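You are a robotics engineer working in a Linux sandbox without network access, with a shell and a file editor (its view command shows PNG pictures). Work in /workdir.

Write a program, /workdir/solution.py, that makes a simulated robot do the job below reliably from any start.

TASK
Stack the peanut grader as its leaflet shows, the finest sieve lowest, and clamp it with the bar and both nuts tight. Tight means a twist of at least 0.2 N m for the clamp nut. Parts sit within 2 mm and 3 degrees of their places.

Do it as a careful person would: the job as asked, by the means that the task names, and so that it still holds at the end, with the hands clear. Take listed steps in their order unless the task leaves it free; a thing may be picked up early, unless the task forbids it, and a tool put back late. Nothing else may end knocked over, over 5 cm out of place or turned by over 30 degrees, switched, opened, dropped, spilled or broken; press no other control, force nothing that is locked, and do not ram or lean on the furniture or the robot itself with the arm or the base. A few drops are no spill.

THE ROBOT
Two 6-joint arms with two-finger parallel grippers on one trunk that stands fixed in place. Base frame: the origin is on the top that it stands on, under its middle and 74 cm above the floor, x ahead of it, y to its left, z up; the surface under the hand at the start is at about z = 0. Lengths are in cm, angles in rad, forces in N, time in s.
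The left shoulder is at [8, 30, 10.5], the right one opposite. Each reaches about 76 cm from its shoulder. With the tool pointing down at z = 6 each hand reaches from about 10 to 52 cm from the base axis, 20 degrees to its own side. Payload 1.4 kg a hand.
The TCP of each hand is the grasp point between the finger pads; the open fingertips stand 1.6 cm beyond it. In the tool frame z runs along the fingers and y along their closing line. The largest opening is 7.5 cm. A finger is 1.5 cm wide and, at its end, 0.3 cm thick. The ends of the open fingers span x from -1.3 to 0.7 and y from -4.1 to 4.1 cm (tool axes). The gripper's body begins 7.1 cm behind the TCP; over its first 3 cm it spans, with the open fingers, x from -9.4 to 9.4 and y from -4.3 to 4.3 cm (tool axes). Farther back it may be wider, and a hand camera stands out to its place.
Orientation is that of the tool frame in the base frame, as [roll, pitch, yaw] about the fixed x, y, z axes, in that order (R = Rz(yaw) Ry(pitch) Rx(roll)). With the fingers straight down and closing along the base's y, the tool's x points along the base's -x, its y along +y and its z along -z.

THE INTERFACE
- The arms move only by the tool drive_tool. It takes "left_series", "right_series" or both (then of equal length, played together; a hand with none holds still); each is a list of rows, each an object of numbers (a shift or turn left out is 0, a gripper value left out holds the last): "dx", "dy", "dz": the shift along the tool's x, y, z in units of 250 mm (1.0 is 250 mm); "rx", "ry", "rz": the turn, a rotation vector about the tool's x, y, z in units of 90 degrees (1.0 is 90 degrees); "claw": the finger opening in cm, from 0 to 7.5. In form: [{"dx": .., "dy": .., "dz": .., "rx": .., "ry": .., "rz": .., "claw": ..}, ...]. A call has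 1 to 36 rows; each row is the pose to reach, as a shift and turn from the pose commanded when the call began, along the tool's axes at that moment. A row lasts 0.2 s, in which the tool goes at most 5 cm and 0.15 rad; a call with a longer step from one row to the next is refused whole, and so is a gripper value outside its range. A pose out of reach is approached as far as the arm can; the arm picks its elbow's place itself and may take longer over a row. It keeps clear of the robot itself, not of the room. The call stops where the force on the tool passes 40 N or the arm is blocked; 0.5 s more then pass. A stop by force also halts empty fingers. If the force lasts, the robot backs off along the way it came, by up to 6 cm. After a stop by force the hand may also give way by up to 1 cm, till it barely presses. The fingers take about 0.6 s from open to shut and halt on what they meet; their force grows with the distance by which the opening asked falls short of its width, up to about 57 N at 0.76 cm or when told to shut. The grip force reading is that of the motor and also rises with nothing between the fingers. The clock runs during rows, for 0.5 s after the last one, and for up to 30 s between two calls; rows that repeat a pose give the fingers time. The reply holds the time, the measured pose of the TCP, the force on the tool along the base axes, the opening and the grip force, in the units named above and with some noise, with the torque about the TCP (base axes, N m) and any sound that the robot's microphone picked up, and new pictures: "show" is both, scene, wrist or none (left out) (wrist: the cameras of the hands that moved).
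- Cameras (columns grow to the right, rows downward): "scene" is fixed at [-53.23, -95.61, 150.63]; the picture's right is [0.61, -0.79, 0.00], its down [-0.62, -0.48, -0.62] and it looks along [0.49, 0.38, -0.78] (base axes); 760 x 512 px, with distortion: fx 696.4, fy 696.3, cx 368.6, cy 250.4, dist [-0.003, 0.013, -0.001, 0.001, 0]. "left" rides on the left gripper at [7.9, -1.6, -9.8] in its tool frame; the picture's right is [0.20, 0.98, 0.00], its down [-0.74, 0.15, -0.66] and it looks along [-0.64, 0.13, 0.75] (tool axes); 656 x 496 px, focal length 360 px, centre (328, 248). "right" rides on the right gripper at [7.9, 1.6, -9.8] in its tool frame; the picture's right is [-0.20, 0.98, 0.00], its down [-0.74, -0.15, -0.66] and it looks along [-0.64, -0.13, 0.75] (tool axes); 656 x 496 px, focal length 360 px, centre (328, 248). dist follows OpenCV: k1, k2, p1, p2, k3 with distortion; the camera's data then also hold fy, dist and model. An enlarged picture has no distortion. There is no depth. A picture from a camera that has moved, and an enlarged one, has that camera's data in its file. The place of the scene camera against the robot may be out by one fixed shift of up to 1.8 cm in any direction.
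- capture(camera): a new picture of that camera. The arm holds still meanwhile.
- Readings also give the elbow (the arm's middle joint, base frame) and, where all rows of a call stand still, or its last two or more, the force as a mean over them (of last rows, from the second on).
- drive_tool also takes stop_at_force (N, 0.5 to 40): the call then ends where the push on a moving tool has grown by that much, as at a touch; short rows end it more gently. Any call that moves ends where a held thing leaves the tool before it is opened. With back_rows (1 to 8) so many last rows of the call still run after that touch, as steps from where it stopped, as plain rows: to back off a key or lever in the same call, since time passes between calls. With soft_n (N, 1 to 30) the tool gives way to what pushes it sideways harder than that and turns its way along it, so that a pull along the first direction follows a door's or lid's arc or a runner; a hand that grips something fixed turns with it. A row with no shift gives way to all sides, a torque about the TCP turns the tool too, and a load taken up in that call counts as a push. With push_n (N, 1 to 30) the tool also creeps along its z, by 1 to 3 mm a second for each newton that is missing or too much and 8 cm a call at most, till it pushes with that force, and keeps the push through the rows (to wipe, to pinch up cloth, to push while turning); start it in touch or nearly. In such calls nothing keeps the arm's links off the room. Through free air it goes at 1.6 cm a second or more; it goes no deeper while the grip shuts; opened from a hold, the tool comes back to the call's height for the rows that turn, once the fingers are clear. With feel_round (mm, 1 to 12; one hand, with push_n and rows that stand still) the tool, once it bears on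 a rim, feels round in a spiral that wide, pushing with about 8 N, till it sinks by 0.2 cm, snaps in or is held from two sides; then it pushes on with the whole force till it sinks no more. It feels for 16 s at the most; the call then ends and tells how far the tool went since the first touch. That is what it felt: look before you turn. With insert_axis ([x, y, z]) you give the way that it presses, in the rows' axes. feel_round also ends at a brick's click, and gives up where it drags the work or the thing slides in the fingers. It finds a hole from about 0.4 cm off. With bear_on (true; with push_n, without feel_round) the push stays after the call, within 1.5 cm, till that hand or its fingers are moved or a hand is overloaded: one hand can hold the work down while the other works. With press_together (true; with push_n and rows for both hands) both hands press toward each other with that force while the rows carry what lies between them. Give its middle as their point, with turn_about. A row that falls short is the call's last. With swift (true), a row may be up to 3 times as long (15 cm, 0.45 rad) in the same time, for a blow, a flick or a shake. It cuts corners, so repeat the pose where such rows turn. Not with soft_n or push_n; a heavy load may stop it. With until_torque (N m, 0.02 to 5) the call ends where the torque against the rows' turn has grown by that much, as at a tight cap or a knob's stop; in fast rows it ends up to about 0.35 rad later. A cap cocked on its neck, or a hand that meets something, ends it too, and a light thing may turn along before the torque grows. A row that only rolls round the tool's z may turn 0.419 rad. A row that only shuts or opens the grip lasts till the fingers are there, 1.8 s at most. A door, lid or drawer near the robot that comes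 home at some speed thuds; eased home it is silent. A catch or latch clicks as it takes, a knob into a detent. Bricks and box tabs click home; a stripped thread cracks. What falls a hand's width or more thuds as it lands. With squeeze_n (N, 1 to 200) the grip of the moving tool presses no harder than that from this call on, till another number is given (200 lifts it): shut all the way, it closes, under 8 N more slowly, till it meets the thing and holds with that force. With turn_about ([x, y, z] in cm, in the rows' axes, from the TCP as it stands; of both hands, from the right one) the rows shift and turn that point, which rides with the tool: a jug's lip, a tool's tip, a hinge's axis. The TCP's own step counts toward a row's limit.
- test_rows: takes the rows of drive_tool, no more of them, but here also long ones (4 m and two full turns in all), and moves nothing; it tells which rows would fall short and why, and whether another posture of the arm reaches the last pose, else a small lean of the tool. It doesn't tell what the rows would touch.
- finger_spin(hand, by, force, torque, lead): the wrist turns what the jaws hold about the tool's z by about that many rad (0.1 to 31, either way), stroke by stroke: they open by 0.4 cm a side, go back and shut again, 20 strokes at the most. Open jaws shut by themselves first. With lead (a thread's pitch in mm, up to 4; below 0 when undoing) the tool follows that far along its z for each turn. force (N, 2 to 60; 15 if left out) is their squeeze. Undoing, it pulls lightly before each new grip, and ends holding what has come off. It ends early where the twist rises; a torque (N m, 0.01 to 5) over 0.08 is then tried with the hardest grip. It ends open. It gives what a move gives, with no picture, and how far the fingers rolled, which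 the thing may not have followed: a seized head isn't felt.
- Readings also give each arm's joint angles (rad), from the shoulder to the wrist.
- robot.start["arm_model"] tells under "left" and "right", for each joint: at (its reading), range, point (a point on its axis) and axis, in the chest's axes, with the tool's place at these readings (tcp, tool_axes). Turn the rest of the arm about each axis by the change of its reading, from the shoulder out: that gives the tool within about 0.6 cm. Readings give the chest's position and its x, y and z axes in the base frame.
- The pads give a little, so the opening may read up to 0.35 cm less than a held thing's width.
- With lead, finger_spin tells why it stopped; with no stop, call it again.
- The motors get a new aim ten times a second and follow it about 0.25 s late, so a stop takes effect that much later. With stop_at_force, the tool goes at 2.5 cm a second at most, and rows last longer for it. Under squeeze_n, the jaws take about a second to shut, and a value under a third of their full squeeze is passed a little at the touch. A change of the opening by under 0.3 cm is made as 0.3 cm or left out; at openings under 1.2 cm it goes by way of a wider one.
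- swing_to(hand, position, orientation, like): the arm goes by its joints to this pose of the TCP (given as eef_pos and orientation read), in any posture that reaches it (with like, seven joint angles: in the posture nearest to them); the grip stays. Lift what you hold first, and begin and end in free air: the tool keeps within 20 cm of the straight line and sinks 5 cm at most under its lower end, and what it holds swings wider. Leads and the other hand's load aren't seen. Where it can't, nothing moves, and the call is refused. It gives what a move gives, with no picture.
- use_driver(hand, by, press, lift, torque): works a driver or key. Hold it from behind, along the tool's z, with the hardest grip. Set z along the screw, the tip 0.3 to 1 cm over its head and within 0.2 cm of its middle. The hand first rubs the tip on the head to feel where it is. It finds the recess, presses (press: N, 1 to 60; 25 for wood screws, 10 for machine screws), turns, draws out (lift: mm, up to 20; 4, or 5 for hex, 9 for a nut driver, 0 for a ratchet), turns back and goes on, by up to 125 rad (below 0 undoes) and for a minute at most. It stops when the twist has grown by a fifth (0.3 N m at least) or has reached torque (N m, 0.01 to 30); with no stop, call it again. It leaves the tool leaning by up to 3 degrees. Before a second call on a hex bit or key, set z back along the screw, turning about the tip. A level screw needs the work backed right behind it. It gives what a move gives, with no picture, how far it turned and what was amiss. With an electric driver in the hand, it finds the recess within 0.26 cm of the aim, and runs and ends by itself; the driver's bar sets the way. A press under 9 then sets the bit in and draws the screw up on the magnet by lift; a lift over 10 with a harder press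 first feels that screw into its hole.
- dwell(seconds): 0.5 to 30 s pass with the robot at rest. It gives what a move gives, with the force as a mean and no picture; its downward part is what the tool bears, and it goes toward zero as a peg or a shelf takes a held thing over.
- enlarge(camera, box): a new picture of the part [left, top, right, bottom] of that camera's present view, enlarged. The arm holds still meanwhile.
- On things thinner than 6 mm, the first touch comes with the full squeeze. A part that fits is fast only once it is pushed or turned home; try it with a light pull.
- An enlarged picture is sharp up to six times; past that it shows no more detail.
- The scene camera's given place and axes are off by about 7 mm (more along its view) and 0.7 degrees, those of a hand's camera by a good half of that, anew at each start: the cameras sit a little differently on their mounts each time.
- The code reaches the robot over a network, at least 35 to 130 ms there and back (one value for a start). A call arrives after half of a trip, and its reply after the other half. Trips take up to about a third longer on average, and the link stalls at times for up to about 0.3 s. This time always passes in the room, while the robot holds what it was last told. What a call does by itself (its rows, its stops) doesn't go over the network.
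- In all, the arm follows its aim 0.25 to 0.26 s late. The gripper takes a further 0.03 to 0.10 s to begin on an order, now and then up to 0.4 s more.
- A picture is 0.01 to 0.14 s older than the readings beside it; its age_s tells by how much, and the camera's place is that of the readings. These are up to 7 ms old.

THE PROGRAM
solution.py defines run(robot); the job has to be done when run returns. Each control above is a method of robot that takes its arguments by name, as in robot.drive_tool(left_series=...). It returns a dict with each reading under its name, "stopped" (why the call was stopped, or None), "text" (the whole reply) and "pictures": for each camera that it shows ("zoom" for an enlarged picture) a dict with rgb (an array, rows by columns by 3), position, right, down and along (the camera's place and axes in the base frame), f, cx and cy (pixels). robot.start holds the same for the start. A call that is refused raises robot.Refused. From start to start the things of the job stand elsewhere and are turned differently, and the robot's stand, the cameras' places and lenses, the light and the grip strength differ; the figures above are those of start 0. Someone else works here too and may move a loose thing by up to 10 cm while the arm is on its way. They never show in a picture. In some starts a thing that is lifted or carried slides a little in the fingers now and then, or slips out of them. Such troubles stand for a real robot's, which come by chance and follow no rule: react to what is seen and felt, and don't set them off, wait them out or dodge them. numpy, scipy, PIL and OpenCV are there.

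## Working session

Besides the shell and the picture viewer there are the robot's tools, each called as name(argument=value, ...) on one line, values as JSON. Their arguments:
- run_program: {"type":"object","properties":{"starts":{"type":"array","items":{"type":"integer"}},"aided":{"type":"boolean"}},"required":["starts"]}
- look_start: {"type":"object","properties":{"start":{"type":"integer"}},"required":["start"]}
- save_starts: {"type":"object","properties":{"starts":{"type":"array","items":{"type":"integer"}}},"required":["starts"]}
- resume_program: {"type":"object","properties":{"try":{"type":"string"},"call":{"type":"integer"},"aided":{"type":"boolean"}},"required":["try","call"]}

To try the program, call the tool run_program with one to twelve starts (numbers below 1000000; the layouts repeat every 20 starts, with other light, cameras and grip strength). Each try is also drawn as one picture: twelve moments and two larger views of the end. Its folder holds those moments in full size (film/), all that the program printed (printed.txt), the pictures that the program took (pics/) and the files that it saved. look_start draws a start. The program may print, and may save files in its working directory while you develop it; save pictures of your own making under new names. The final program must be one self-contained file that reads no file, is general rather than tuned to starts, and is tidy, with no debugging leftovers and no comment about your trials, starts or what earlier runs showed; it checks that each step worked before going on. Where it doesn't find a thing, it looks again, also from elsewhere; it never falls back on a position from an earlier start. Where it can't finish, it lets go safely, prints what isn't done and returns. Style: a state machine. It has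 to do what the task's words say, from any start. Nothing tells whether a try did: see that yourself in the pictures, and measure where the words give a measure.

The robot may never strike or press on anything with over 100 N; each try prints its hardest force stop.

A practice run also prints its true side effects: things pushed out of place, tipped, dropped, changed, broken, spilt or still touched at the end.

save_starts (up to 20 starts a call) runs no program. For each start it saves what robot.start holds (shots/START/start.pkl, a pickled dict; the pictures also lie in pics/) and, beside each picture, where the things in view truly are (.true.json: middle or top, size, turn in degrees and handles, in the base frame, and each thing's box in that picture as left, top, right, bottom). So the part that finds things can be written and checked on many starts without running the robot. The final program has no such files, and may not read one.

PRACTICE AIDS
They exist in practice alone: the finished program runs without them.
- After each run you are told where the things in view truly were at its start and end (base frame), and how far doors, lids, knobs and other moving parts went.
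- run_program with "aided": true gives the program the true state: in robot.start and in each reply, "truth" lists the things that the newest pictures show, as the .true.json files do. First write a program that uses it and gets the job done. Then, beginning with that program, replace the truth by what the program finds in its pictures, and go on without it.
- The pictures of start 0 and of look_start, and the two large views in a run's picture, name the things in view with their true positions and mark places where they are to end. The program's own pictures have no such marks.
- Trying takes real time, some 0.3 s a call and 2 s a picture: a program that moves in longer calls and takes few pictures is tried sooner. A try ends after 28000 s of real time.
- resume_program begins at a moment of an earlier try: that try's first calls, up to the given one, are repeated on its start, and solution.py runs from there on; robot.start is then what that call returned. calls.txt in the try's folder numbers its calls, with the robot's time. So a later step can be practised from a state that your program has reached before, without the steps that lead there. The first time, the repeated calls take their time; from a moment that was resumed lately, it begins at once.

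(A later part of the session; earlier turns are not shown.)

```bash
cd /workdir && cat src/70_eyes*
```

```text
# ---------------------------------------------------------------------------------------------------
# Finding and measuring things

VIEWS = 3


def is_sound(fit, matched=0.45, seen=0.2):
    return fit.matched > matched and fit.seen > seen and fit.evidence > 0.55 * fit.seen and not fit.mistaken


def is_there(fit, seen=0.2, matched=0.72):
    """Whether a thing is where it was expected; if its edges fit well, colours that it mirrors do not count against it."""
    is_sharp = fit.matched > matched and fit.seen > seen and fit.sharpness > 0.4 * fit.seen
    return is_sound(fit, seen=seen) or is_sharp and not fit.mistaken


def best_of(fits):
    return max((fit for fit in fits if fit is not None), key=lambda fit: fit.merit, default=None)


def closest_of(fits):
    return max(fits, key=lambda fit: fit.closeness)


class Eyes:
    """Keeps the world's things up to date from the three cameras."""

    def __init__(self, robot, world):
        self.robot, self.world = robot, world
        self.calibration = Calibration(world)
        picture = robot.start["pictures"]["scene"]
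        self.scene_camera, self.scene_gains = camera_pose(picture), white_balance(picture["rgb"])

    def without_robot(self, shot):
        """Blank the arms in a shot; a hand's own gripper is blanked already."""
        for arm in self.world.arms.values():
            links, gripper = arm_balls(arm.hand, arm.joints + arm.offsets, arm.opening)
            shot.blank_balls(links if arm is shot.arm else np.vstack([links, gripper]))
        return shot

    def overview(self, count=2):
        """The work area from the scene camera, put together from count by count enlarged pictures."""
        whole = self.robot.start["pictures"]["scene"]
        size = np.array(whole["rgb"].shape[1::-1])
        middle, half = self.area()
        corners = np.column_stack(grid(*np.transpose([middle - half, middle + half]), [0, 5]))
        pixels = np.clip(Shot(whole, self.scene_camera, self.scene_gains).pixels(corners), 0, size)
        span = size * np.clip((np.ptp(pixels, axis=0) / size).max(), 0.4, 1)
        first, tile = np.clip((pixels.min(0) + pixels.max(0) - span) / 2, 0, size - span), span / count
        tiles = [[self.robot.enlarge(camera="scene", box=np.r_[corner, corner + tile].tolist())["pictures"]["zoom"]
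                  for corner in (first + tile * [column, row] for column in range(count))] for row in range(count)]
        rgb = np.vstack([np.hstack([picture["rgb"] for picture in row]) for row in tiles])
        return self.without_robot(Shot(tiles[0][0] | {"rgb": rgb}, self.scene_camera, self.scene_gains))

    def area(self):
        """The middle and the half sides of the rectangle in which things may lie."""
        if "board" not in self.world.things:
            return WORK_MIDDLE, WORK_HALF
        return np.array([WORK_MIDDLE[0], self.world.things["board"][1, 3]]), np.array([WORK_HALF[0], 49.0])

    def recall(self, shots):
        """The shots, with their cameras where the calibration now puts them."""
        for shot in shots:
            shot.camera = self.calibration.camera(shot, self.calibration.state)
        return shots

    def calibrate_mount(self, arm, picture):
        shapes = {"fingers": finger_shape(arm.opening)}
        shot = arm.shot(picture, masked=False)
        fit = locate(shot, {"fingers": arm.tool}, ["fingers"], spread(0.45, 0.45, 0.7, 0.7), shapes=shapes)
        if fit.matched > 0.5:
            self.calibration.observe(shot, lambda state: self.calibration.tool(shot, state), fit)
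            self.calibration.keep()

    def find_stand(self, shots):
        """Find the stand anywhere in the shots, and learn from all that show it."""
        fits = {}
        for shot in shots:
            guesses = scan([shot], "stand", WORK_MIDDLE + [4, 0], (14, 35), BOARD_TOP, 3)
            fits[shot] = best_of(self.fit_stand(shot, {"stand": guess}) for guess in guesses)
        shots = sorted((shot for shot in shots if fits[shot] is not None), key=lambda shot: -fits[shot].merit)
        if not shots or not is_sound(fits[shots[0]], 0.55, 0.4):
            raise Trouble("the stand is not in sight")
        frame = fits[shots[0]].frame
        self.world.things["stand"] = flat(*frame[:2, 3], BOARD_TOP, bearing(frame[:3, 0]))
        self.calibration.reset_stand(frame, 5.0, 8 * DEG)
        for shot in shots:
            if is_sound(fits[shot], 0.55, 0.3):
                self.calibrate_by(*self.recall([shot]))

    def fit_stand(self, shot, scene):
        """Fit the stand, with what is built on it, from a rough guess."""
        names, fits = list(scene), []
        for doubt in (spread(1.5, 1.2, 2.5, 5), spread(0.7, 0.7, 2, 3)):
            fits.append(locate(shot, scene | self.carried(shot.arm), names, doubt))
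            scene = {name: fits[-1].frame @ inverse(scene["stand"]) @ scene[name] for name in names}
        return best_of(fits)

    def see_stand(self, shot, bare):
        """Fit the stand, bare or with what is built on it, where it is expected."""
        scene = self.world.things | self.carried(shot.arm)
        names = [name for name in ["stand"] + self.world.built * (not bare)
                 if name not in NUTS and shot.shows(apply(scene[name], SHAPES[name].edges[0][:, :3])).mean() > 0.2]
        if "stand" not in names:
            scene["posts"], names = scene.pop("stand"), ["posts"] + names
        doubt = 2 * self.calibration.doubt(shot) + spread(0.1, 0.05, 0.2, 0.4)
        fit = locate(shot, scene, names, doubt)
        if fit.matched < 0.7 and fit.seen > 0.2:
            wider = locate(shot, scene, names, 4 * doubt)
            return wider if wider.closeness > fit.closeness + 0.1 and wider.matched > max(fit.matched, 0.55) else fit
        return fit

    def seek_stand(self, shot, may_have_moved):
        """Look for the stand all round the place where it was thought to be."""
        things, calibration = self.world.things, self.calibration
        stand, fits = things["stand"], []
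        for guess in [stand] + scan([shot], "stand", stand[:2, 3], (14, 14), BOARD_TOP):
            guess = flat(*guess[:3, 3], bearing(stand[:3, 0]) + wrap(offset(stand, guess)[5], np.pi))
            fits.append(self.fit_stand(shot, {name: guess @ inverse(stand) @ things[name] for name in ["stand"] + self.world.built}))
        fit = best_of(fits)
        if not is_sound(fit, 0.55):
            return None
        step = offset(stand, fit.frame)
        if step @ np.linalg.solve(calibration.doubt(shot) + fit.covariance, step) > 30:
            if not (may_have_moved and is_sound(fit, 0.6, 0.3)):
                return None
            calibration.reset_stand(fit.frame, 3.0, 5 * DEG)
        return fit

    def calibrate_by(self, shot):
        """Learn from a shot only if it shows the stand plainly and about where it is expected; gives whether it does."""
        fit = self.see_stand(shot, bare=True)
        if not is_sound(fit, 0.58, 0.35):
            fit = self.seek_stand(shot, may_have_moved=False)
        if fit is None or not is_sound(fit, 0.58, 0.35):
            return False
        self.calibration.observe(shot, self.calibration.stand, fit)
        return True

    def learn_stand(self, shot, seek=True, bare=False):
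        """Take the stand from a hand camera's shot; gives its pose as that shot shows it, or None."""
        fit = self.see_stand(shot, bare)
        if not is_there(fit, 0.1, 0.52):
            fit = self.seek_stand(shot, may_have_moved=True) if seek or fit.seen > 0.35 else None
        if fit is None:
            return None
        arm, mount = shot.arm, shot.arm.mount
        self.calibration.observe(shot, self.calibration.stand, fit)
        if arm.load is not None:
            arm.load.frame = arm.mount @ inverse(mount) @ arm.load.frame
        old, shot.camera = shot.camera, self.calibration.camera(shot, self.calibration.state)
        return shot.camera @ inverse(old) @ fit.frame

    def find_board(self, shots):
        """Find the board under the stand, and fit it in one shot after another."""
        things = self.world.things
        guesses = scan(self.recall(shots), "board", things["stand"][:2, 3], (14, 21), 0.0, 1)
        if not guesses:
            raise Trouble("the board is not in sight")
        things["board"], doubt = guesses[0], spread(1.5, 0.01, 0.01, 1.5)
        for shot in shots[::-1]:
            fit = locate(shot, things, ["board"], doubt + spread(0.2, 0.15, 0.15, 0.3))
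            if is_sound(fit, 0.4, 0.03):
                things["board"], doubt = flat(*fit.frame[:2, 3], 0, bearing(fit.frame[:3, 0])), fit.covariance

    def align_scene_camera(self, shot):
        """Correct the scene camera's pose by board and stand, which the hands have measured; gives whether that worked."""
        for doubt in (spread(1.5, 1.5, 0.9, 0.9), spread(0.6, 0.6, 0.3, 0.3)):
            fit = locate(shot, self.world.things, ["board", "stand"], doubt, shot.camera)
            if is_sound(fit, 0.3):
                self.scene_camera = shot.camera = shot.camera @ inverse(fit.frame) @ shot.camera
        return is_sound(fit, 0.3)

    @staticmethod
    def carried(arm):
        return {} if arm.load is None else {arm.load.name: arm.tool @ arm.load.frame}

    def resting(self, name, frame, doubt=1.5):
        """The poses in which a thing may lie at about this place: flat, or leaning on the board's edge."""
        shape, board = SHAPES[name], self.world.things["board"]
        gap = edge_gap(board, frame[:3, 3])
        overlap = (edge_gap(board, apply(frame, shape.balls[:, :3])) + shape.balls[:, 3]).max()
        x, y, yaw = *frame[:2, 3], bearing(frame[:3, 0])
        poses = [flat(x, y, BOARD_TOP if gap > -1 else 0, yaw)]
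        if overlap > -0.3 * doubt and gap < doubt and name not in NUTS:
            within = apply(inverse(board), frame[:3, 3])[:2]
            axis = (BOARD_HALF - np.abs(within)).argmin()
            out = board[:3, axis] * np.sign(within[axis])
            out = out if shape.round else frame[:3, 0] * np.sign(out @ frame[:3, 0])
            poses.append(pose(upright(UP + out / shape.radius) @ turn(2, yaw), [x, y, 0.95]))
        return poses

    def verify(self, name, frame, shots, doubt):
        """Fit a guess in the shots that show it best; the scores are those of all these shots together."""
        shape, scene = SHAPES[name], self.world.things
        clear = {shot: clarity(shot, apply(frame, shape.balls[:, :3])).mean() for shot in shots}
        views = sorted((shot for shot in shots if clear[shot] > 0.05), key=lambda shot: -clear[shot])[:VIEWS]
        fits = []
        for shot in views[:1] + views:
            pivot = pose(frame[:3, :3], centre_of(name, frame))
            fit = locate(shot, scene | {name: frame}, [name], doubt, pivot, rough=True)
            fit.frame = fit.frame @ inverse(pivot) @ frame
            if not fits or is_sound(fit) and fit.merit > best_of(fits).merit:
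                frame = fit.frame
            fits.append(fit)
            doubt = np.minimum(doubt, spread(0.2 + 0.04 * shape.radius, 0.3, 4, 4))
        if not fits:
            return Fit(np.zeros(6), doubt, frame=frame)
        best, shares = best_of(fits[1:]), np.array([fit.seen for fit in fits[1:]]) + 1e-6
        matched = np.average([fit.matched for fit in fits[1:]], weights=shares)
        evidence = sum(fit.evidence for fit in fits[1:]) / shares.sum() * shares.max()
        mistaken = np.average([fit.mistaken for fit in fits[1:]], weights=shares) > 0.4
        return replace(best, evidence=evidence, matched=matched, seen=shares.max(), mistaken=mistaken)

    def search(self, name, shots, middle, half, heights=None):
        """The best fit of a loose part that lies flat, or in any way at one of some heights; or None."""
        shape = SHAPES[name]
        if heights is None:
            guesses = [(frame, spread(0.2 + 0.1 * shape.radius, 0.2, 1 + 3 * (slant(frame) > 0), 0.01 if shape.round else 4))
                       for guess in scan(shots, name, middle, half, 0.0, 6, world=self.world) for frame in self.resting(name, guess)]
        else:
            guesses = [(frame, spread(0.2 * shape.radius, 0.2 * shape.radius, 10, 10))
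                       for z in heights for frame in scan(shots, name, middle, half, z, 10, True, self.world)]
        fits = [self.verify(name, frame, shots, doubt) for frame, doubt in guesses]
        least = 0.5 if heights is None or name in NUTS else 0.6
        fits = [fit for fit in fits if is_sound(fit, least, 0.3) and fit.evidence > 1.05 * fit.seen
                and self.world.is_open(name, fit.frame) and (name in NUTS or slant(fit.frame) < TUMBLED)]
        return max(fits, key=lambda fit: fit.merit / (fit.seen + 0.3), default=None)

    def spot(self, name, shots, middle, half, heights=(0.0,)):
        """Search shots for a loose part and note its place; gives whether it was found."""
        self.world.things.pop(name, None)
        fit = self.search(name, shots, middle, half)
        if fit is None or name in NUTS and fit.matched < 0.68:
            fit = best_of([fit, self.search(name, shots, middle, half, heights)])
        if fit is not None:
            self.world.things[name] = fit.frame
        return fit is not None

    def review(self, shot):
        """Follow up loose parts that the shot no longer shows in their places; gives whether any had moved."""
        things, moved = self.world.things, False
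        for name in PARTS:
            if name in self.world.built or name not in things or things[name][2, 3] > 2 * BOARD_TOP:
                continue
            old = locate(shot, things, [name], spread(0.7, 0.3, 1, 0.01 if SHAPES[name].round else 3), rough=True)
            if old.seen > 0.5 and not is_sound(old, 0.6):
                new = self.search(name, [shot], things[name][:2, 3], (14, 14))
                if new is not None and is_sound(new, 0.6) and new.merit > old.merit + 0.6:
                    things[name], moved = new.frame, True
        return moved

    @staticmethod
    def shows_boss(shot, nut):
        """Whether a shot can tell on which side a nut has its boss: not from low down, nor along the nut's axis."""
        ray = shot.camera[:3, 3] - nut[:3, 3]
        return ray[2] > np.sin(20 * DEG) * norm(ray) and abs(ray @ nut[:3, 2]) < np.cos(25 * DEG) * norm(ray)

    def measure(self, name, shot):
        """A close look at a part before it is gripped; gives whether it is there."""
        things, shape = self.world.things, SHAPES[name]
        frame = things[name]
        yaw = 0.01 if shape.round and slant(frame) < TUMBLED else 4

        def near(guess):
            return locate(shot, things | {name: guess}, [name], spread(0.7, 0.3, 1 if slant(guess) < 2 * DEG else 4, yaw))

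        fit = near(frame)
        if frame[2, 3] < 2 * BOARD_TOP and slant(frame) < TUMBLED and edge_gap(things["board"], frame[:3, 3]) < shape.radius + 1:
            rests = self.resting(name, fit.frame, 0.6) if is_sound(fit, 0.55) else self.resting(name, frame)
            plausible = [fit] if slant(fit.frame) < 4 * DEG or len(rests) > 1 else []
            fit = best_of([near(rest) for rest in rests] + plausible)
        is_plain = is_sound(fit, 0.55, 0.4) or name == "bar" and is_sound(fit, 0.75, 0.25)
        if not is_plain:
            fit = best_of([fit, locate(shot, things, [name], spread(1.3, 0.8, 7, yaw))])
        if name in NUTS and not is_sound(fit, 0.8, 0.4):
            fit = best_of([fit, self.search(name, [shot], frame[:2, 3], (7, 7), [0.0])])
        if name in NUTS:
            other, doubt = near(overturned(fit.frame)), 0.03 if self.shows_boss(shot, fit.frame) else 1.0
            if is_sound(other, 0.45, 0.3):
                fit = max(fit, other, key=lambda fit: fit.closeness + doubt * fit.frame[:3, 2] @ frame[:3, 2])
        if not (is_plain or is_sound(fit, 0.45, 0.3)):
            return False
        things[name] = fit.frame
        return True

    def in_hand(self, arm, shot):
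        """Measure how the load lies in the fingers, allowing for more and more slip; gives whether it was seen there."""
        name = arm.load.name
        tool = shot.camera @ inverse(arm.mount)
        frame = tool @ clamped(arm.load)
        grip = pose(frame[:3, :3], apply(tool, np.array([0, 0, 0.8])))
        axes = np.kron(np.eye(2), tool[:3, :3])
        fits = []

        def end_on(fit):
            """Seen end on, the bar's edges fall onto each other and match far too well."""
            eye = apply(inverse(fit.frame @ inverse(grip) @ frame), shot.camera[:3, 3])
            return name == "bar" and -0.4 < eye[2] < BAR_HEIGHT + 0.4

        for scale in (0.3, 1, 2, 4, 5, 6, 7)[not arm.load.measured:]:
            slide = 0.1 if name == "bar" or name in NUTS else 0.15
            slack = np.array([slide, 0.02, slide, 0.4 * DEG, 2 * DEG, 0.4 * DEG]) * scale + [0, 0.02, 0, 0.4 * DEG, 0, 0.4 * DEG]
            fits.append(locate(shot, self.world.things | {name: frame}, [name], axes @ np.diag(slack ** 2) @ axes.T, grip))
            fit = max(fits, key=lambda fit: fit.closeness - 0.3 * norm(fit.step[:3]) - end_on(fit))
            if is_there(fit) and fit.matched > (0.88 if scale < 1 else 0.8 if scale < 4 else 0.65):
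                break
        if is_there(fit):
            arm.load = Load(name, inverse(tool) @ fit.frame @ inverse(grip) @ frame, True)
        return is_there(fit)

    def placed(self, name, shot, stand, expected):
        """A part's pose on the stand, in the stand's axes, from a shot that shows the stand at that pose; or None."""
        change = stand @ inverse(self.world.things["stand"])
        scene = {other: change @ frame for other, frame in self.world.things.items()} | {name: stand @ expected}
        yaw = 0.01 if SHAPES[name].round else 2
        fit = locate(shot, scene, [name], spread(0.2, 0.2, 1.5, yaw))
        if not is_sound(fit, 0.7):
            fit = closest_of([fit, locate(shot, scene, [name], spread(0.6, 0.6, 5, 3 * yaw))])
        return inverse(stand) @ fit.frame if is_there(fit) else None
```

```bash
cd /workdir && cat src/80_job.py | sed -n 1,360p
```

```text
# ---------------------------------------------------------------------------------------------------
# The job, as a state machine: each state is a method that gives the next state

NESTING, NEST_PLAY = RING_HEIGHT - SKIRT, 0.11
NUT_SEAT, BAR_HOVER = SHOULDER + BAR_HEIGHT, 1.6
FIRST_TOUCH, NUT_SQUEEZES = 5, (30, 42, SQUEEZE)
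SLIP_TWIST, TIGHT_TWIST, LEAST_TWIST = 0.16, 0.36, 0.27
MOST_TROUBLES, MOST_SETBACKS, MOST_STROKES = 30, 20, 280
WIDTHS = {"lid": (2.2, 3.0), "bar": (1.9, 2.7), **{name: (2.2, 3.1) for name in NUTS},
          **{name: (0.12, 0.9) for name in STACK[:-1]}}


@dataclass
class Spin:
    """How the turning of a nut stands.

    Idles are the twists read at the ends of easy strokes; drift is how the nut seems to move along a stroke.
    """
    stroke: Stroke
    idles: list = None
    nut: np.ndarray = None
    drift: np.ndarray = None
    count: int = 0
    slips: int = 0


class Job:
    def __init__(self, robot):
        self.robot = robot
        commands = {}
        self.world = World({hand: Arm(robot, hand, commands) for hand in SIDE})
        self.eyes = Eyes(robot, self.world)
        self.shots = []
        self.name = None
        self.plan = None
        self.tight = []
        self.setbacks = {}
        self.stops = {}
        self.failures = []
        self.calibrated = False
        self.target = None
        self.trouble = None
        self.troubles = 0
        self.last_seen = None
        self.spin = None
        self.strokes = 0

    def work(self):
        state = self.lift_hands
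        while state is not None:
            try:
                state = state()
            except (Trouble, self.robot.Refused) as trouble:
                self.trouble, state = trouble, self.recover

    # ----- shared moves

    def travel(self, arm, goal, want=2.5):
        self.make_way(arm)
        arm.follow(self.world.route(arm, goal, want))

    def is_parked(self, arm):
        return norm(offset(arm.tool, rest_pose(self.world, arm))[:3]) < 6

    def park(self, arm):
        if not self.is_parked(arm):
            arm.follow(self.world.route(arm, rest_pose(self.world, arm), 3.0))

    def park_both(self):
        for arm in sorted(self.world.arms.values(), key=lambda arm: abs(arm.tool[1, 3])):
            self.park(arm)

    def make_way(self, arm):
        for other in self.world.arms.values():
            if other is not arm:
                self.park(other)

    def view(self, arm, target, nearest, farthest, merit):
        """Take a picture of a point from the pose that merit likes best; None if the arm can't see it."""
        self.make_way(arm)
        tools = view_poses(self.world, arm, target, nearest, farthest, arm.opening)
        if len(tools) == 0:
            return None
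        self.travel(arm, tools[np.argmax(merit(tools))], 3.0)
        return self.eyes.without_robot(arm.look())

    def sweep(self, middle, half, count, shots=(), z=BOARD_TOP):
        """Pictures of a rectangle from the hands' cameras that make up for what the shots at hand lack."""
        places = vector(*grid(*(np.linspace(centre - reach, centre + reach, 15) for centre, reach in zip(middle, half))), z)
        self.park_both()
        taken = []
        for arm, tool in plan_sweep(self.world, places, shots, count):
            self.travel(arm, tool, 3.0)
            taken.append(self.eyes.without_robot(arm.look()))
        return taken

    # ----- getting to know the place

    def lift_hands(self):
        """Raise the hands straight up till they are above the posts; they turn and lean as the wrists' ranges need it."""
        for arm in self.world.arms.values():
            self.eyes.calibrate_mount(arm, self.robot.start["pictures"][arm.hand])
            x, y, z, heading, lean, roll = to_params(arm.tool)
            heights = np.linspace(z, max(z, 28.0), 12)
            headings = heading + ramp(heights, 13, 25) * wrap(bearing(arm.tool[:3, 3] - arm_base(arm.hand)) - heading)
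            arm.open(2.0)
            arm.follow(from_params(vector(x, y, heights, headings, np.maximum(lean, (heights - 13) * 2.5 * DEG), roll)))
        return self.survey

    def survey(self):
        """Look round from above for the stand and the board, trusting nothing that an earlier look has shown."""
        self.park_both()
        self.world.things.clear()
        self.eyes.calibration.restart()
        self.shots = self.sweep(WORK_MIDDLE, (13, 42), 6)
        self.eyes.find_stand(self.shots)
        self.eyes.find_board(self.shots)
        return self.calibrate

    def calibrate(self):
        """Let each hand's camera see the stand from several sides, till its joint offsets are known."""
        things = self.world.things
        for arm in self.world.arms.values():
            used = []

            def merit(tools):
                joints = joints_for(arm.hand, tools)
                fresh = np.min([norm(joints - old) for old in used] + [np.full(len(tools), 1.3)], axis=0)
                return fresh - 0.15 * norm(joints - arm.joints) - 9 * (len(used) < 1) * (tools[:, 2, 3] < 24)

            for _ in range(9):
                shot = self.view(arm, things["stand"][:3, 3] + 4 * UP, 22, 38, merit)
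                if shot is not None and self.eyes.calibrate_by(shot):
                    used.append(shot.joints)
                    self.shots.append(shot)
                if len(used) == 4:
                    break
            else:
                raise Trouble(f"the {arm.hand} camera does not find the stand")
        self.calibrated = True
        return self.take_stock

    def take_stock(self):
        """Find the board exactly, and every part, in the pictures so far and in some that fill their gaps."""
        eyes = self.eyes
        shots = eyes.recall(self.shots)
        shots += self.sweep(self.world.things["board"][:2, 3] - [4, 0], BOARD_HALF[::-1] + 5, 6, shots)
        self.park_both()
        eyes.find_board(shots)
        eyes.align_scene_camera(eyes.overview())
        for name in SIEVES + ("lid", "pan", "bar") + NUTS:
            eyes.spot(name, shots, *eyes.area())
        self.shots = []
        return self.choose

    # ----- picking a part up

    def choose(self):
        """Take up the first piece of the job that is not done yet."""
        for self.name in PARTS:
            if self.name not in self.world.built:
                self.park_both()
                self.eyes.review(self.eyes.overview(1))
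                return self.reach if self.name in self.world.things else self.find
            if self.name in NUTS and self.name not in self.tight:
                return self.take_nut
        return self.finish

    def find(self):
        """Look for the part round the place where it was last, on top of the stack, then everywhere."""
        world, eyes, name = self.world, self.eyes, self.name
        self.park_both()
        world.things.pop(name, None)
        areas = [(*eyes.area(), 10, BOARD_TOP, [0.0, 2.0])]
        if self.last_seen is not None:
            areas.insert(0, (self.last_seen[:2], (14, 14), 3, BOARD_TOP, [0.0, 2.0]))
        for top in [part for part in world.built if part not in NUTS][-1:]:
            x, y, z = world.things[top][:3, 3]
            heights = [z - BOARD_TOP + above for above in [SHAPES[top].height] + [1.0] * (top == "lid")]
            was_there = self.last_seen is not None and self.last_seen[2] > z and norm(self.last_seen[:2] - [x, y]) < 10
            areas.insert(0 if was_there else 1, ((x, y), (7, 7), 3, z + SHAPES[top].height, heights))
        self.last_seen, shots = None, []
        for middle, half, count, z, heights in areas:
            shots += self.sweep(middle, half, count, shots, z)
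            for other in PARTS if z == BOARD_TOP else ():
                if other not in world.things and other != name:
                    eyes.spot(other, shots, middle, half)
            if eyes.spot(name, shots, middle, half, heights):
                return self.reach
        world.empty_places = []
        raise Trouble(f"the {name} is nowhere to be seen")

    def seats(self):
        """The poses in which the part may end, in the stand's axes."""
        things, name = self.world.things, self.name
        if name in STACK:
            level = STACK.index(name)
            below = apply(inverse(things["stand"]), things[STACK[level - 1] if level else "stand"][:3, 3])
            return [flat(*nearest_within(np.zeros(2), below[:2], 0.8 * NEST_PLAY), PLATE_TOP + NESTING * level)]
        if name == "bar":
            return [flat(0, 0, SHOULDER)]
        taken = [apply(inverse(things["stand"]), things[nut][:3, 3])[0] for nut in NUTS if nut in self.world.built]
        return [flat(x, 0, NUT_SEAT) for x in (POST_X, -POST_X) if all(x * other < 0 for other in taken)]

    def grip(self):
        plan = self.plan
        frame, heading = self.world.things[plan.name], plan.heading
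        if slant(frame) > TUMBLED:
            return tumbled_grip(frame, heading, plan.lean)
        if plan.name == "bar":
            headings = headings_for("bar", frame, 5)
            heading = headings[np.abs(wrap(headings - heading)).argmin()]
        return grip_pose(plan.name, frame, heading, plan.lean, plan.side)

    def lies_as(self, thought, tolerance):
        frame = self.world.things[self.name]
        return norm(frame[:3, 3] - thought[:3, 3]) < tolerance and frame[:3, 2] @ thought[:3, 2] > np.cos(20 * DEG)

    def reach(self):
        """Choose a grip, go above it and look whether the part lies as thought."""
        world, name = self.world, self.name
        stand, thought = world.things["stand"], world.things[name]
        self.park_both()
        world.things[name] = shifted(thought, world.sinking(name) * UP)
        if slant(thought) < TUMBLED:
            toll = 0.3 + 0.25 * self.stops.get(name, 0) ** 2
            plan = plan_transfer(world, name, [stand @ seat for seat in self.seats()], toll, self.failures)
        elif name in NUTS:
            plan = plan_righting(world, name)
        else:
            raise Trouble(f"the {name} has fallen over")
        self.plan, plan.goal = plan, inverse(stand) @ plan.goal
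        plan.arm.open(grip_opening(name))
        self.travel(plan.arm, shifted(self.grip(), descent(name, plan.lean)[0]))
        shot = plan.arm.look()
        if not self.eyes.measure(name, shot):
            world.empty_places.append((name, centre_of(name, thought)))
            self.note_setback()
            return self.reach if self.eyes.spot(name, [shot], thought[:2, 3], (14, 14)) else self.find
        self.eyes.review(shot)
        way_in = shifted(self.grip(), descent(name, plan.lean) + world.sinking(name) * UP)
        rooms = world.clearance(plan.arm, way_in, grip_opening(name), touch=world.bearers(world.things[name]) | {name})
        if not self.lies_as(thought, 1.5) or rooms.min() < 0:
            self.note_setback()
            return self.reach
        return self.grasp

    def grasp(self):
        """Close the fingers on the part, lift it and see how it lies in them."""
        world, name, arm = self.world, self.name, self.plan.arm
        thought, above = world.things[name], shifted(self.grip(), descent(name, self.plan.lean)[1])
        arm.line(above)
        arm.settle(above, 0.15, 2)
        if not self.eyes.measure(name, arm.look()):
            raise Trouble(f"the {name} has moved")
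        if not self.lies_as(thought, 1.0):
            self.note_setback()
            return self.reach
        grip = self.grip()
        arm.follow(through(arm.tool, shifted(grip, np.outer([2.4, 0.3, 0], UP)), 0.8))
        arm.shut(NUT_SQUEEZES[0] if name in NUTS else SQUEEZE)
        if not self.holds(arm):
            raise Trouble(f"the fingers missed the {name}")
        arm.load = Load(name, inverse(grip) @ world.things.pop(name))
        arm.line(shifted(arm.tool, (HOVER - 2) * UP))
        if not (self.holds(arm) and self.eyes.in_hand(arm, arm.look())):
            raise Trouble(f"the {name} is not in the hand")
        return self.carry

    def holds(self, arm):
        least, most = WIDTHS[self.name]
        return least < arm.opening < most

    # ----- putting it in its place

    def seat_tool(self, stand):
        return tool_for(self.plan.arm.load, stand @ self.plan.goal, self.plan.hold)

    def sight(self, sure=True):
        """Measure load and stand in one picture; gives the step from the load to its goal."""
        arm = self.plan.arm
        shot = arm.look()
        if not (self.holds(arm) and self.eyes.in_hand(arm, shot)):
            raise Trouble(f"the {self.name} is not in the hand")
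        stand = self.eyes.learn_stand(shot, sure)
        if stand is None and sure:
            raise Trouble("the stand is out of sight")
        self.target = self.seat_tool(self.world.things["stand"] if stand is None else stand)
        return offset(arm.tool @ arm.load.frame, self.target @ arm.load.frame)

    def carry(self):
        """Bring the part to where its way in begins."""
        world, plan, arm = self.world, self.plan, self.plan.arm
        stand = world.things["stand"]
        goal = stand @ plan.goal
        way = goal[:3, 3] - (arm.tool @ arm.load.frame)[:3, 3]
        if plan.final and plan.name in STACK and norm(way[:2]) < 1.5 and way[2] > -5:
            plan.hold = inverse(goal) @ shifted(arm.tool, way)
            return self.align
        if plan.final and plan.name in NUTS:
            stroke = best_stroke(world, [arm], [plan.lean], shifted(goal, UP))
            self.spin, plan.hold = Spin(stroke), inverse(goal) @ stroke.tools(goal)[0]
        self.target = self.seat_tool(stand)
        shifts = approach(plan.name, arm.hand, self.target, plan.side, stand) if plan.final else np.outer([2.5, 0], UP)
        self.travel(arm, shifted(self.target, shifts[0]), 2.0)
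        if not plan.final and plan.goal[2, 3] < SHOULDER / 2:
            return self.set_down
        self.sight(sure=False)
        if plan.final and plan.name in STACK:
            arm.line(shifted(self.target, shifts[1]))
            self.sight(sure=False)
            arm.follow(through(arm.tool, shifted(self.target, shifts[2:-2]), 1.5))
        return self.align

    def gap(self):
        """How far above its goal the load first meets something."""
        if not self.plan.final:
            return 0.0
        return COLLAR if self.name == "pan" else SKIRT if self.name in STACK else POST_TOP - self.plan.goal[2, 3]

    def standing(self, error):
        """How far above its goal the load's highest side stands, given the step that would take it there."""
        return min(SHAPES[self.name].radius, POST_X) * norm(error[3:5]) - error[2]

    @staticmethod
    def astray(error):
        """How far at most the bar's holes are from the studs, given the step that would take it to its goal."""
        return norm([norm(error[:2]), POST_X * error[5]]) + 0.4 * min(norm(error[:2]), POST_X * abs(error[5]))

    def align(self):
        """Hover just above the goal till the picture shows the part square over it, or the bar beside it."""
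        arm, name = self.plan.arm, self.name
        on_studs = self.plan.final and name not in STACK
        hover, tolerance = (self.gap() + 0.45) * UP, 0.08 if on_studs else 0.12
        if on_studs and name == "bar":
            hover, tolerance = (self.gap() + BAR_HOVER) * UP + beside(arm.hand, self.target), 0.3
        for attempt in range(7):
            error = self.sight(sure=name != "bar") + np.r_[hover, 0, 0, 0]
            if norm(error[:2]) < tolerance + 0.015 * attempt and abs(error[2]) < 0.25 and norm(error[3:]) < (1.2 + 0.4 * attempt) * DEG:
                break
            if norm(error[:3]) > 0.4:
                arm.line(shifted(self.target, hover), 0.6)
            arm.settle(shifted(self.target, hover), 0.05, 5)
        return self.lower if not on_studs else self.thread if name == "bar" else self.start_nut

    def lower(self):
        """Bring the part down onto its seat and check that it got there."""
        arm = self.plan.arm
        arm.line(shifted(self.target, -0.35 * UP), 0.3, free=False)
        self.eyes.calibration.loosen(0.05, 0.3 * DEG)
        if self.plan.final:
            self.plan.goal = flat(0, 0, self.plan.goal[2, 3])
        error = self.sight()
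        if self.standing(error) > max(0.3, self.gap() - 0.12):
            return self.try_again(error)
        if self.name in STACK[1:] and norm(error[:2]) > 0.1:
            return self.centre
        arm.relax()
        return self.release
```

```bash
cd /workdir && cat src/80_job.py | sed -n 360,700p
```

```text
    def centre(self):
        """Hold a part that has gone in just off its seat, and bring it onto the stand's axis."""
        arm = self.plan.arm
        arm.line(shifted(self.target, 0.2 * UP), 0.3, free=False)
        for _ in range(2):
            arm.settle(shifted(self.target, 0.2 * UP), 0.05, 5)
            error = self.sight()
            if norm(error[:2]) < 0.09 and error[2] > -0.4:
                break
        return self.release if error[2] > -0.45 else self.try_again(error)

    def try_again(self, error):
        """Lift a part that did not go in clear of its seat."""
        self.note_setback()
        rise = self.gap() + 1.2 + error[2] + SHAPES[self.name].radius * norm(error[3:5])
        self.plan.arm.line(shifted(self.plan.arm.tool, max(rise, 1.2) * UP), 0.5)
        self.plan.troubles += 1
        if self.plan.troubles > 4:
            raise Trouble(f"the {self.name} does not go in")
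        return self.align

    def thread(self):
        """Press the bar lightly onto the studs' tips; till it sinks, slide it lengthwise, which the picture tells least well."""
        arm, gap = self.plan.arm, self.gap()
        arm.line(shifted(self.target, (gap + BAR_HOVER) * UP), 0.6)
        for height in (1.1, 0.5, 0.5, 0.5):
            arm.settle(shifted(self.target, (gap + height) * UP), 0.05, 6)
            error = self.sight(sure=False)
            if height < 1 and self.astray(error) < 0.12:
                break
        self.eyes.calibration.loosen(0.05, 0.3 * DEG)
        for slide in (0, 0.35, 0, -0.35, -0.7, -0.35, 0, 0.35, 0.7):
            if self.astray(error) > 0.7 + abs(slide) or norm(error[3:5]) > 5 * DEG:
                break
            lengthwise, across = (self.target @ arm.load.frame)[:3, :2].T
            aim = slide * lengthwise + 0.5 * (error[:3] @ across) * across
            arm.line(shifted(self.target, (gap - 0.7) * UP + aim), 0.15, free=False)
            error = self.sight(sure=False)
            if -error[2] < gap + 0.03 and self.standing(error) > gap - 0.15:
                arm.line(shifted(arm.tool, -0.9 * UP), 0.15, free=False)
                error = self.sight(sure=False)
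            if self.standing(error) < gap - 0.15:
                return self.let_down
        return self.feel_for_studs if self.plan.troubles > 1 else self.try_again(error)

    def let_down(self):
        """Lower the bar along the studs in steps, as long as both its ends follow."""
        arm, error = self.plan.arm, self.sight(sure=False)
        for height in (self.gap() - 1.1, 0.6, 0.0):
            if self.astray(error) > 0.8:
                return self.try_again(error)
            beyond_play = error[:2] - nearest_within(error[:2], np.zeros(2), 0.1)
            arm.line(shifted(self.target, np.r_[-beyond_play, height]), 0.2, free=False)
            error = self.sight(sure=False)
            if self.standing(error) > height + 0.9:
                return self.feel_for_studs
        arm.relax()
        return self.release

    def feel_for_studs(self):
        """Press on a bar that has not dropped onto the studs, and feel round with it."""
        error = self.sight(sure=False)
        for _ in range(2):
            if self.astray(error) > 0.7 or norm(error[3:5]) > 9 * DEG:
                break
            self.plan.arm.feel_round(10)
            self.eyes.calibration.loosen(0.1, 0.6 * DEG)
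            error = self.sight(sure=False)
            if self.astray(error) < 0.9 and (-error[2] < 0.6 or self.standing(error) < 1.2):
                return self.release
        return self.try_again(error)

    def set_down(self):
        self.plan.arm.line(shifted(self.target, -0.4 * UP), 0.6, free=False)
        self.plan.arm.relax()
        return self.release

    def open_hand(self, arm):
        arm.open(release_opening(self.name))
        if arm.load is not None:
            self.world.things[arm.load.name], arm.load = arm.tool @ arm.load.frame, None

    def let_go(self, arm):
        """Open the fingers and lift them off the part."""
        self.open_hand(arm)
        arm.line(shifted(arm.tool, RETREAT * UP), 1.0)

    def release(self):
        """Let go. A part that was only put down on its way is measured for the next grip."""
        world, plan, name = self.world, self.plan, self.name
        self.let_go(plan.arm)
        if plan.final:
            return self.inspect
        self.stops[name] = self.stops.get(name, 0) + 1
        if slant(plan.goal) > 0.01:
            self.note_setback()
            if slant(plan.goal) < ON_ITS_SIDE:
                world.things[name] = flat(*centre_of(name, world.things[name])[:2], BOARD_TOP)
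        self.last_seen = world.things[name][:3, 3]
        return self.reach if self.eyes.measure(name, plan.arm.look()) else self.find

    def nearest_seat(self, frame):
        """The part's seat nearest to a pose, in the stand's axes and as high as a nut may stand; and how far off it is."""
        within = inverse(self.world.things["stand"]) @ frame
        lying, across = within[:3, 3], 2 * POST_X * abs(within[1, 0]) * (self.name == "bar")
        x, _, z = min((seat[:3, 3] for seat in self.seats()), key=lambda place: norm(place - lying))
        seat = flat(x, 0, np.clip(lying[2], z, POST_TOP)) if self.name in NUTS else flat(0, 0, z)
        return seat, norm(seat[:3, 3] - lying) + across

    def look_down(self, arm, seat):
        """The part's pose near a seat, in the stand's axes, as a picture from above shows it; or None."""
        stand, shape = self.world.things["stand"], SHAPES[self.name]
        top = apply(stand @ seat, shape.height * UP)
        marks = np.vstack([apply(stand @ seat, shape.balls[:, :3]), apply(stand, np.vstack(SHAPES["stand"].edges)[::5, :3])])

        def merit(tools):
            cameras = tools @ arm.mount
            rays = cameras[:, :3, 3] - top
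            shown = clarity(arm.shot(self.robot.start["pictures"][arm.hand]), marks, cameras).mean(1)
            return 2 * shown + rays[:, 2] / norm(rays) - 0.02 * norm(rays) - 0.15 * norm(joints_for(arm.hand, tools) - arm.joints)

        shot = self.view(arm, top, *((15, 24) if self.name in NUTS else (20, 32)), merit)
        seen = None if shot is None else self.eyes.learn_stand(shot, bare=self.name not in NUTS)
        return None if seen is None else self.eyes.placed(self.name, shot, seen, seat)

    def inspect(self):
        """Look from above how the part sits, with both hands if in doubt; one that sits well counts as built."""
        world, name = self.world, self.name
        seat, _ = self.nearest_seat(world.things[name])
        play = min(0.35, 0.16 + 0.015 * self.setbacks.get(name, 0)) if name in STACK[1:] else 0.7 if name in NUTS else 0.35
        errors = []
        for arm in sorted(world.arms.values(), key=self.is_parked):
            found = self.look_down(arm, seat)
            if found is None:
                continue
            errors.append(offset(seat, pose(upright(found[:3, 2]), found[:3, 3])))
            error = np.mean(errors, axis=0)
            if name in NUTS:
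                sits = -0.3 < seat[2, 3] + error[2] - NUT_SEAT < POST_TOP - NUT_SEAT + 0.2 and norm(error[3:]) < 10 * DEG
            else:
                sits = abs(error[2]) < 0.3 and norm(error[3:]) < 2.3 * DEG
            if sits and norm(error[:2]) < play:
                self.note_seated(shifted(seat, error[:3] * [1, 1, name in NUTS]))
                world.built.append(name)
                return self.choose
        self.note_setback()
        if not errors:
            self.last_seen = world.things[name][:3, 3]
            return self.find
        if sits and norm(error[:2]) < len(STACK) * NEST_PLAY:
            self.note_seated(shifted(seat, error[:3] * [1, 1, 0]))
        world.things[name] = world.things["stand"] @ nudged(seat, error)
        return self.reach

    def note_seated(self, frame):
        """Note a part's pose, given in the stand's axes; the rings under it can lie only so far off it."""
        things, name = self.world.things, self.name
        things[name] = things["stand"] @ frame
        for under in self.world.built[::-1] if name in STACK else ():
            place = nearest_within(things[under][:2, 3], things[name][:2, 3], NEST_PLAY + 0.03)
            things[under], name = flat(*place, things[under][2, 3]), under

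    def note_setback(self):
        self.setbacks[self.name] = self.setbacks.get(self.name, 0) + 1
        if self.setbacks[self.name] > MOST_SETBACKS:
            raise Trouble(f"the {self.name} gave too much trouble")

    # ----- the nuts

    def start_nut(self):
        """Press the nut onto the stud's tip, feel round with it unless it sinks onto it, and give it its first stroke."""
        arm, stroke = self.plan.arm, self.spin.stroke
        angles = np.arange(0, stroke.last - stroke.first, -4 * DEG)
        pressed = shifted(self.target, (self.gap() - 0.6) * UP)
        arm.line(pressed, 0.2, free=False)
        arm.follow(orbit(pressed, self.target @ arm.load.frame, angles[:4]), free=False)
        self.eyes.calibration.loosen(0.05, 0.3 * DEG)
        error = self.sight()
        if -error[2] > self.gap() - 0.17:
            arm.feel_round(8)
            error = self.sight()
        if not 0.17 < self.gap() + error[2] < 0.6 or norm(error[:2]) > 0.6:
            return self.try_again(error)
        arm.follow(orbit(shifted(arm.tool, -0.3 * UP), arm.tool @ arm.load.frame, angles[:-3]), free=False)
        arm.relax()
        return self.release

    def see_nut(self, arm):
        """The nut's pose on its stud as this hand's camera shows it; a nut that has come off is a trouble."""
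        world, name = self.world, self.name
        shot = arm.look()
        stand = self.eyes.learn_stand(shot)
        if stand is None:
            raise Trouble("the stand is out of sight")
        x, _, height = apply(inverse(world.things["stand"]), world.things[name][:3, 3])
        found = self.eyes.placed(name, shot, stand, flat(np.sign(x) * POST_X, 0, height))
        if found is None or norm(found[:2, 3] - [np.sign(x) * POST_X, 0]) > 1.2:
            world.built.remove(name)
            raise Trouble(f"the {name} is not on its stud")
        seat = flat(np.sign(x) * POST_X, 0, max(NUT_SEAT, found[2, 3]))
        world.things[name] = world.things["stand"] @ seat
        return stand @ seat

    def take_nut(self):
        """Bring the open fingers round the nut and go through a stroke with them, to learn its idle twist."""
        world = self.world
        self.park_both()
        stroke = best_stroke(world, world.arms.values(), LEANS[3:], world.things[self.name])
        arm = stroke.arm
        arm.open(release_opening(self.name))
        self.travel(arm, shifted(stroke.tools(world.things[self.name])[0], 2.5 * UP), 2.0)
        arm.follow(through(arm.tool, shifted(stroke.tools(self.see_nut(arm))[0], np.outer([2, RAISED], UP)), 0.8))
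        at_first = self.see_nut(arm)
        arm.follow(shifted(stroke.tools(at_first), RAISED * UP))
        idle = arm.twist
        at_last = self.see_nut(arm)
        self.spin = Spin(stroke, [idle], at_first, at_last[:3, 3] - at_first[:3, 3])
        arm.follow(way_back(stroke.tools(at_first)))
        return self.turn_nut

    def turn_nut(self):
        """One stroke. Near the seat it goes in pieces, with a harder grip after each slip, till the twist is enough.

        The fingers first close slowly, as a jolt of the stand would shift the loose stack.
        """
        spin, arm = self.spin, self.spin.stroke.arm
        self.strokes, spin.count = self.strokes + 1, spin.count + 1
        if self.strokes > MOST_STROKES:
            self.trouble = f"the {self.name} does not get tight"
            return self.finish
        if spin.count % 3 == 0:
            spin.nut = self.see_nut(arm)
        standing, tools = self.world.things[self.name][2, 3] - BOARD_TOP - NUT_SEAT, spin.stroke.tools(spin.nut)
        tools = shifted(tools, np.outer(np.linspace(0, 1, len(tools)), spin.drift))
        pressed = shifted(tools, -min(0.45, 0.15 + 0.03 * spin.count) * (standing > 0.6) * UP)
        arm.settle(tools[0], 0.15, 3)
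        arm.shut(FIRST_TOUCH)
        tight, done = False, 0
        while done < len(tools) and not tight:
            if done == 0 or 0 < spin.slips < len(NUT_SQUEEZES):
                arm.shut(NUT_SQUEEZES[min(spin.slips, len(NUT_SQUEEZES) - 1)])
            if not self.holds(arm):
                raise Trouble(f"the fingers missed the {self.name}")
            piece = pressed[done:] if standing > 0.25 else pressed[done:done + 3]
            arm.follow(piece, free=False)
            done, twist = done + len(piece), arm.twist - np.median(spin.idles)
            spin.slips += twist > SLIP_TWIST
            tight = twist > (TIGHT_TWIST if spin.slips < len(NUT_SQUEEZES) + 3 else LEAST_TWIST)
        if twist < SLIP_TWIST:
            spin.idles.append(arm.twist)
        arm.relax()
        arm.open(release_opening(self.name))
        self.eyes.calibration.loosen(0.03, 0.2 * DEG)
        if not tight:
            arm.follow(way_back(tools))
            return self.turn_nut
        self.see_nut(arm)
        if self.world.things[self.name][2, 3] - BOARD_TOP - NUT_SEAT > 0.2:
            raise Trouble(f"the {self.name} binds above its seat")
        self.tight.append(self.name)
        arm.line(shifted(arm.tool, 2.5 * UP))
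        return self.choose

    # ----- troubles, and the end

    def recover(self):
        """After a trouble, go on with what is still held, or clear the hands and look for the part anew."""
        world, name = self.world, self.name
        self.troubles += 1
        if self.troubles > MOST_TROUBLES:
            return self.finish if self.troubles < MOST_TROUBLES + 3 else self.report
        if not self.calibrated:
            return self.survey
        if name is None:
            return self.take_stock
        self.eyes.calibration.loosen(0.3, 2 * DEG)
        for arm in world.arms.values():
            if arm.load is not None and self.holds(arm):
                self.plan.troubles += 1
                self.rise(arm)
                if self.plan.troubles < 3 and self.eyes.in_hand(arm, arm.look()):
                    return self.carry
                self.failures += [self.plan] * 2
                self.put_down(arm)
            elif arm.load is not None or not self.is_parked(arm):
                lost = arm.load is not None
                self.failures += [self.plan] if self.plan is not None and not lost else []
                self.open_hand(arm)
                if lost and self.nearest_seat(world.things[name])[1] > 4:
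                    self.last_seen = world.things.pop(name)[:3, 3]
                self.rise(arm)
        if name in world.built or name not in world.things:
            return self.choose
        if self.nearest_seat(world.things[name])[1] < 4:
            return self.inspect
        self.last_seen = world.things[name][:3, 3]
        return self.reach if self.troubles % 2 else self.find

    def rise(self, arm):
        """Lift the hand by as much as there is room for."""
        tools = shifted(arm.tool, np.outer(np.arange(0, 4.1, 0.5), UP))
        rooms = self.world.clearance(arm, tools, arm.opening, arm.load)
        count = np.argmin(np.r_[rooms >= min(rooms[0] - 0.3, 0.5), False])
        arm.follow(tools[:count:2], free=False)

    def put_down(self, arm):
        """Set the load down where there is most room for it and for the hand."""
        world, load = self.world, arm.load
        turns = flat(0, 0, 0, np.linspace(0, 2 * np.pi, 24 if SHAPES[load.name].round else 2, endpoint=False))
        stops = stops_for(world, load.name) + [world.things["stand"] @ self.plan.goal] * (not self.plan.final)
        held = pose((arm.tool @ load.frame)[:3, :3], np.zeros(3))
        if load.name in NUTS and slant(held) > TUMBLED:
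            stops, turns = free_spots(world, load.name, 10), turns @ shifted(held, -bottom_of(load.name, held) * UP)
        tools = np.array([stop @ turns @ inverse(load.frame) for stop in stops])
        rooms = np.array([world.clearance(arm, shifted(options[:, None], DESCENT), release_opening(load.name), touch=world.bearers(stop))
                          for stop, options in zip(stops, tools)]).min(-1)
        merit = np.minimum(rooms, 2.5) - 0.01 * norm(tools[..., :3, 3] - arm.tool[:3, 3])
        tool = tools.reshape(-1, 4, 4)[merit.argmax()]
        self.travel(arm, shifted(tool, 3.5 * UP), 2.0)
        arm.line(shifted(tool, -0.2 * UP), 0.6, free=False)
        arm.relax()
        self.let_go(arm)

    def finish(self):
        """Put down whatever is still held and take the hands clear."""
        for arm in self.world.arms.values():
            if arm.load is not None:
                self.put_down(arm)
        self.park_both()
        return self.report

    def report(self):
        undone = [f"the {name} is not in its place" for name in PARTS if name not in self.world.built]
        undone += [f"the {name} is not tight" for name in NUTS if name not in self.tight]
        print(f"Not done ({self.trouble}): {'; '.join(undone)}." if undone else "The grader is stacked and clamped.")
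```

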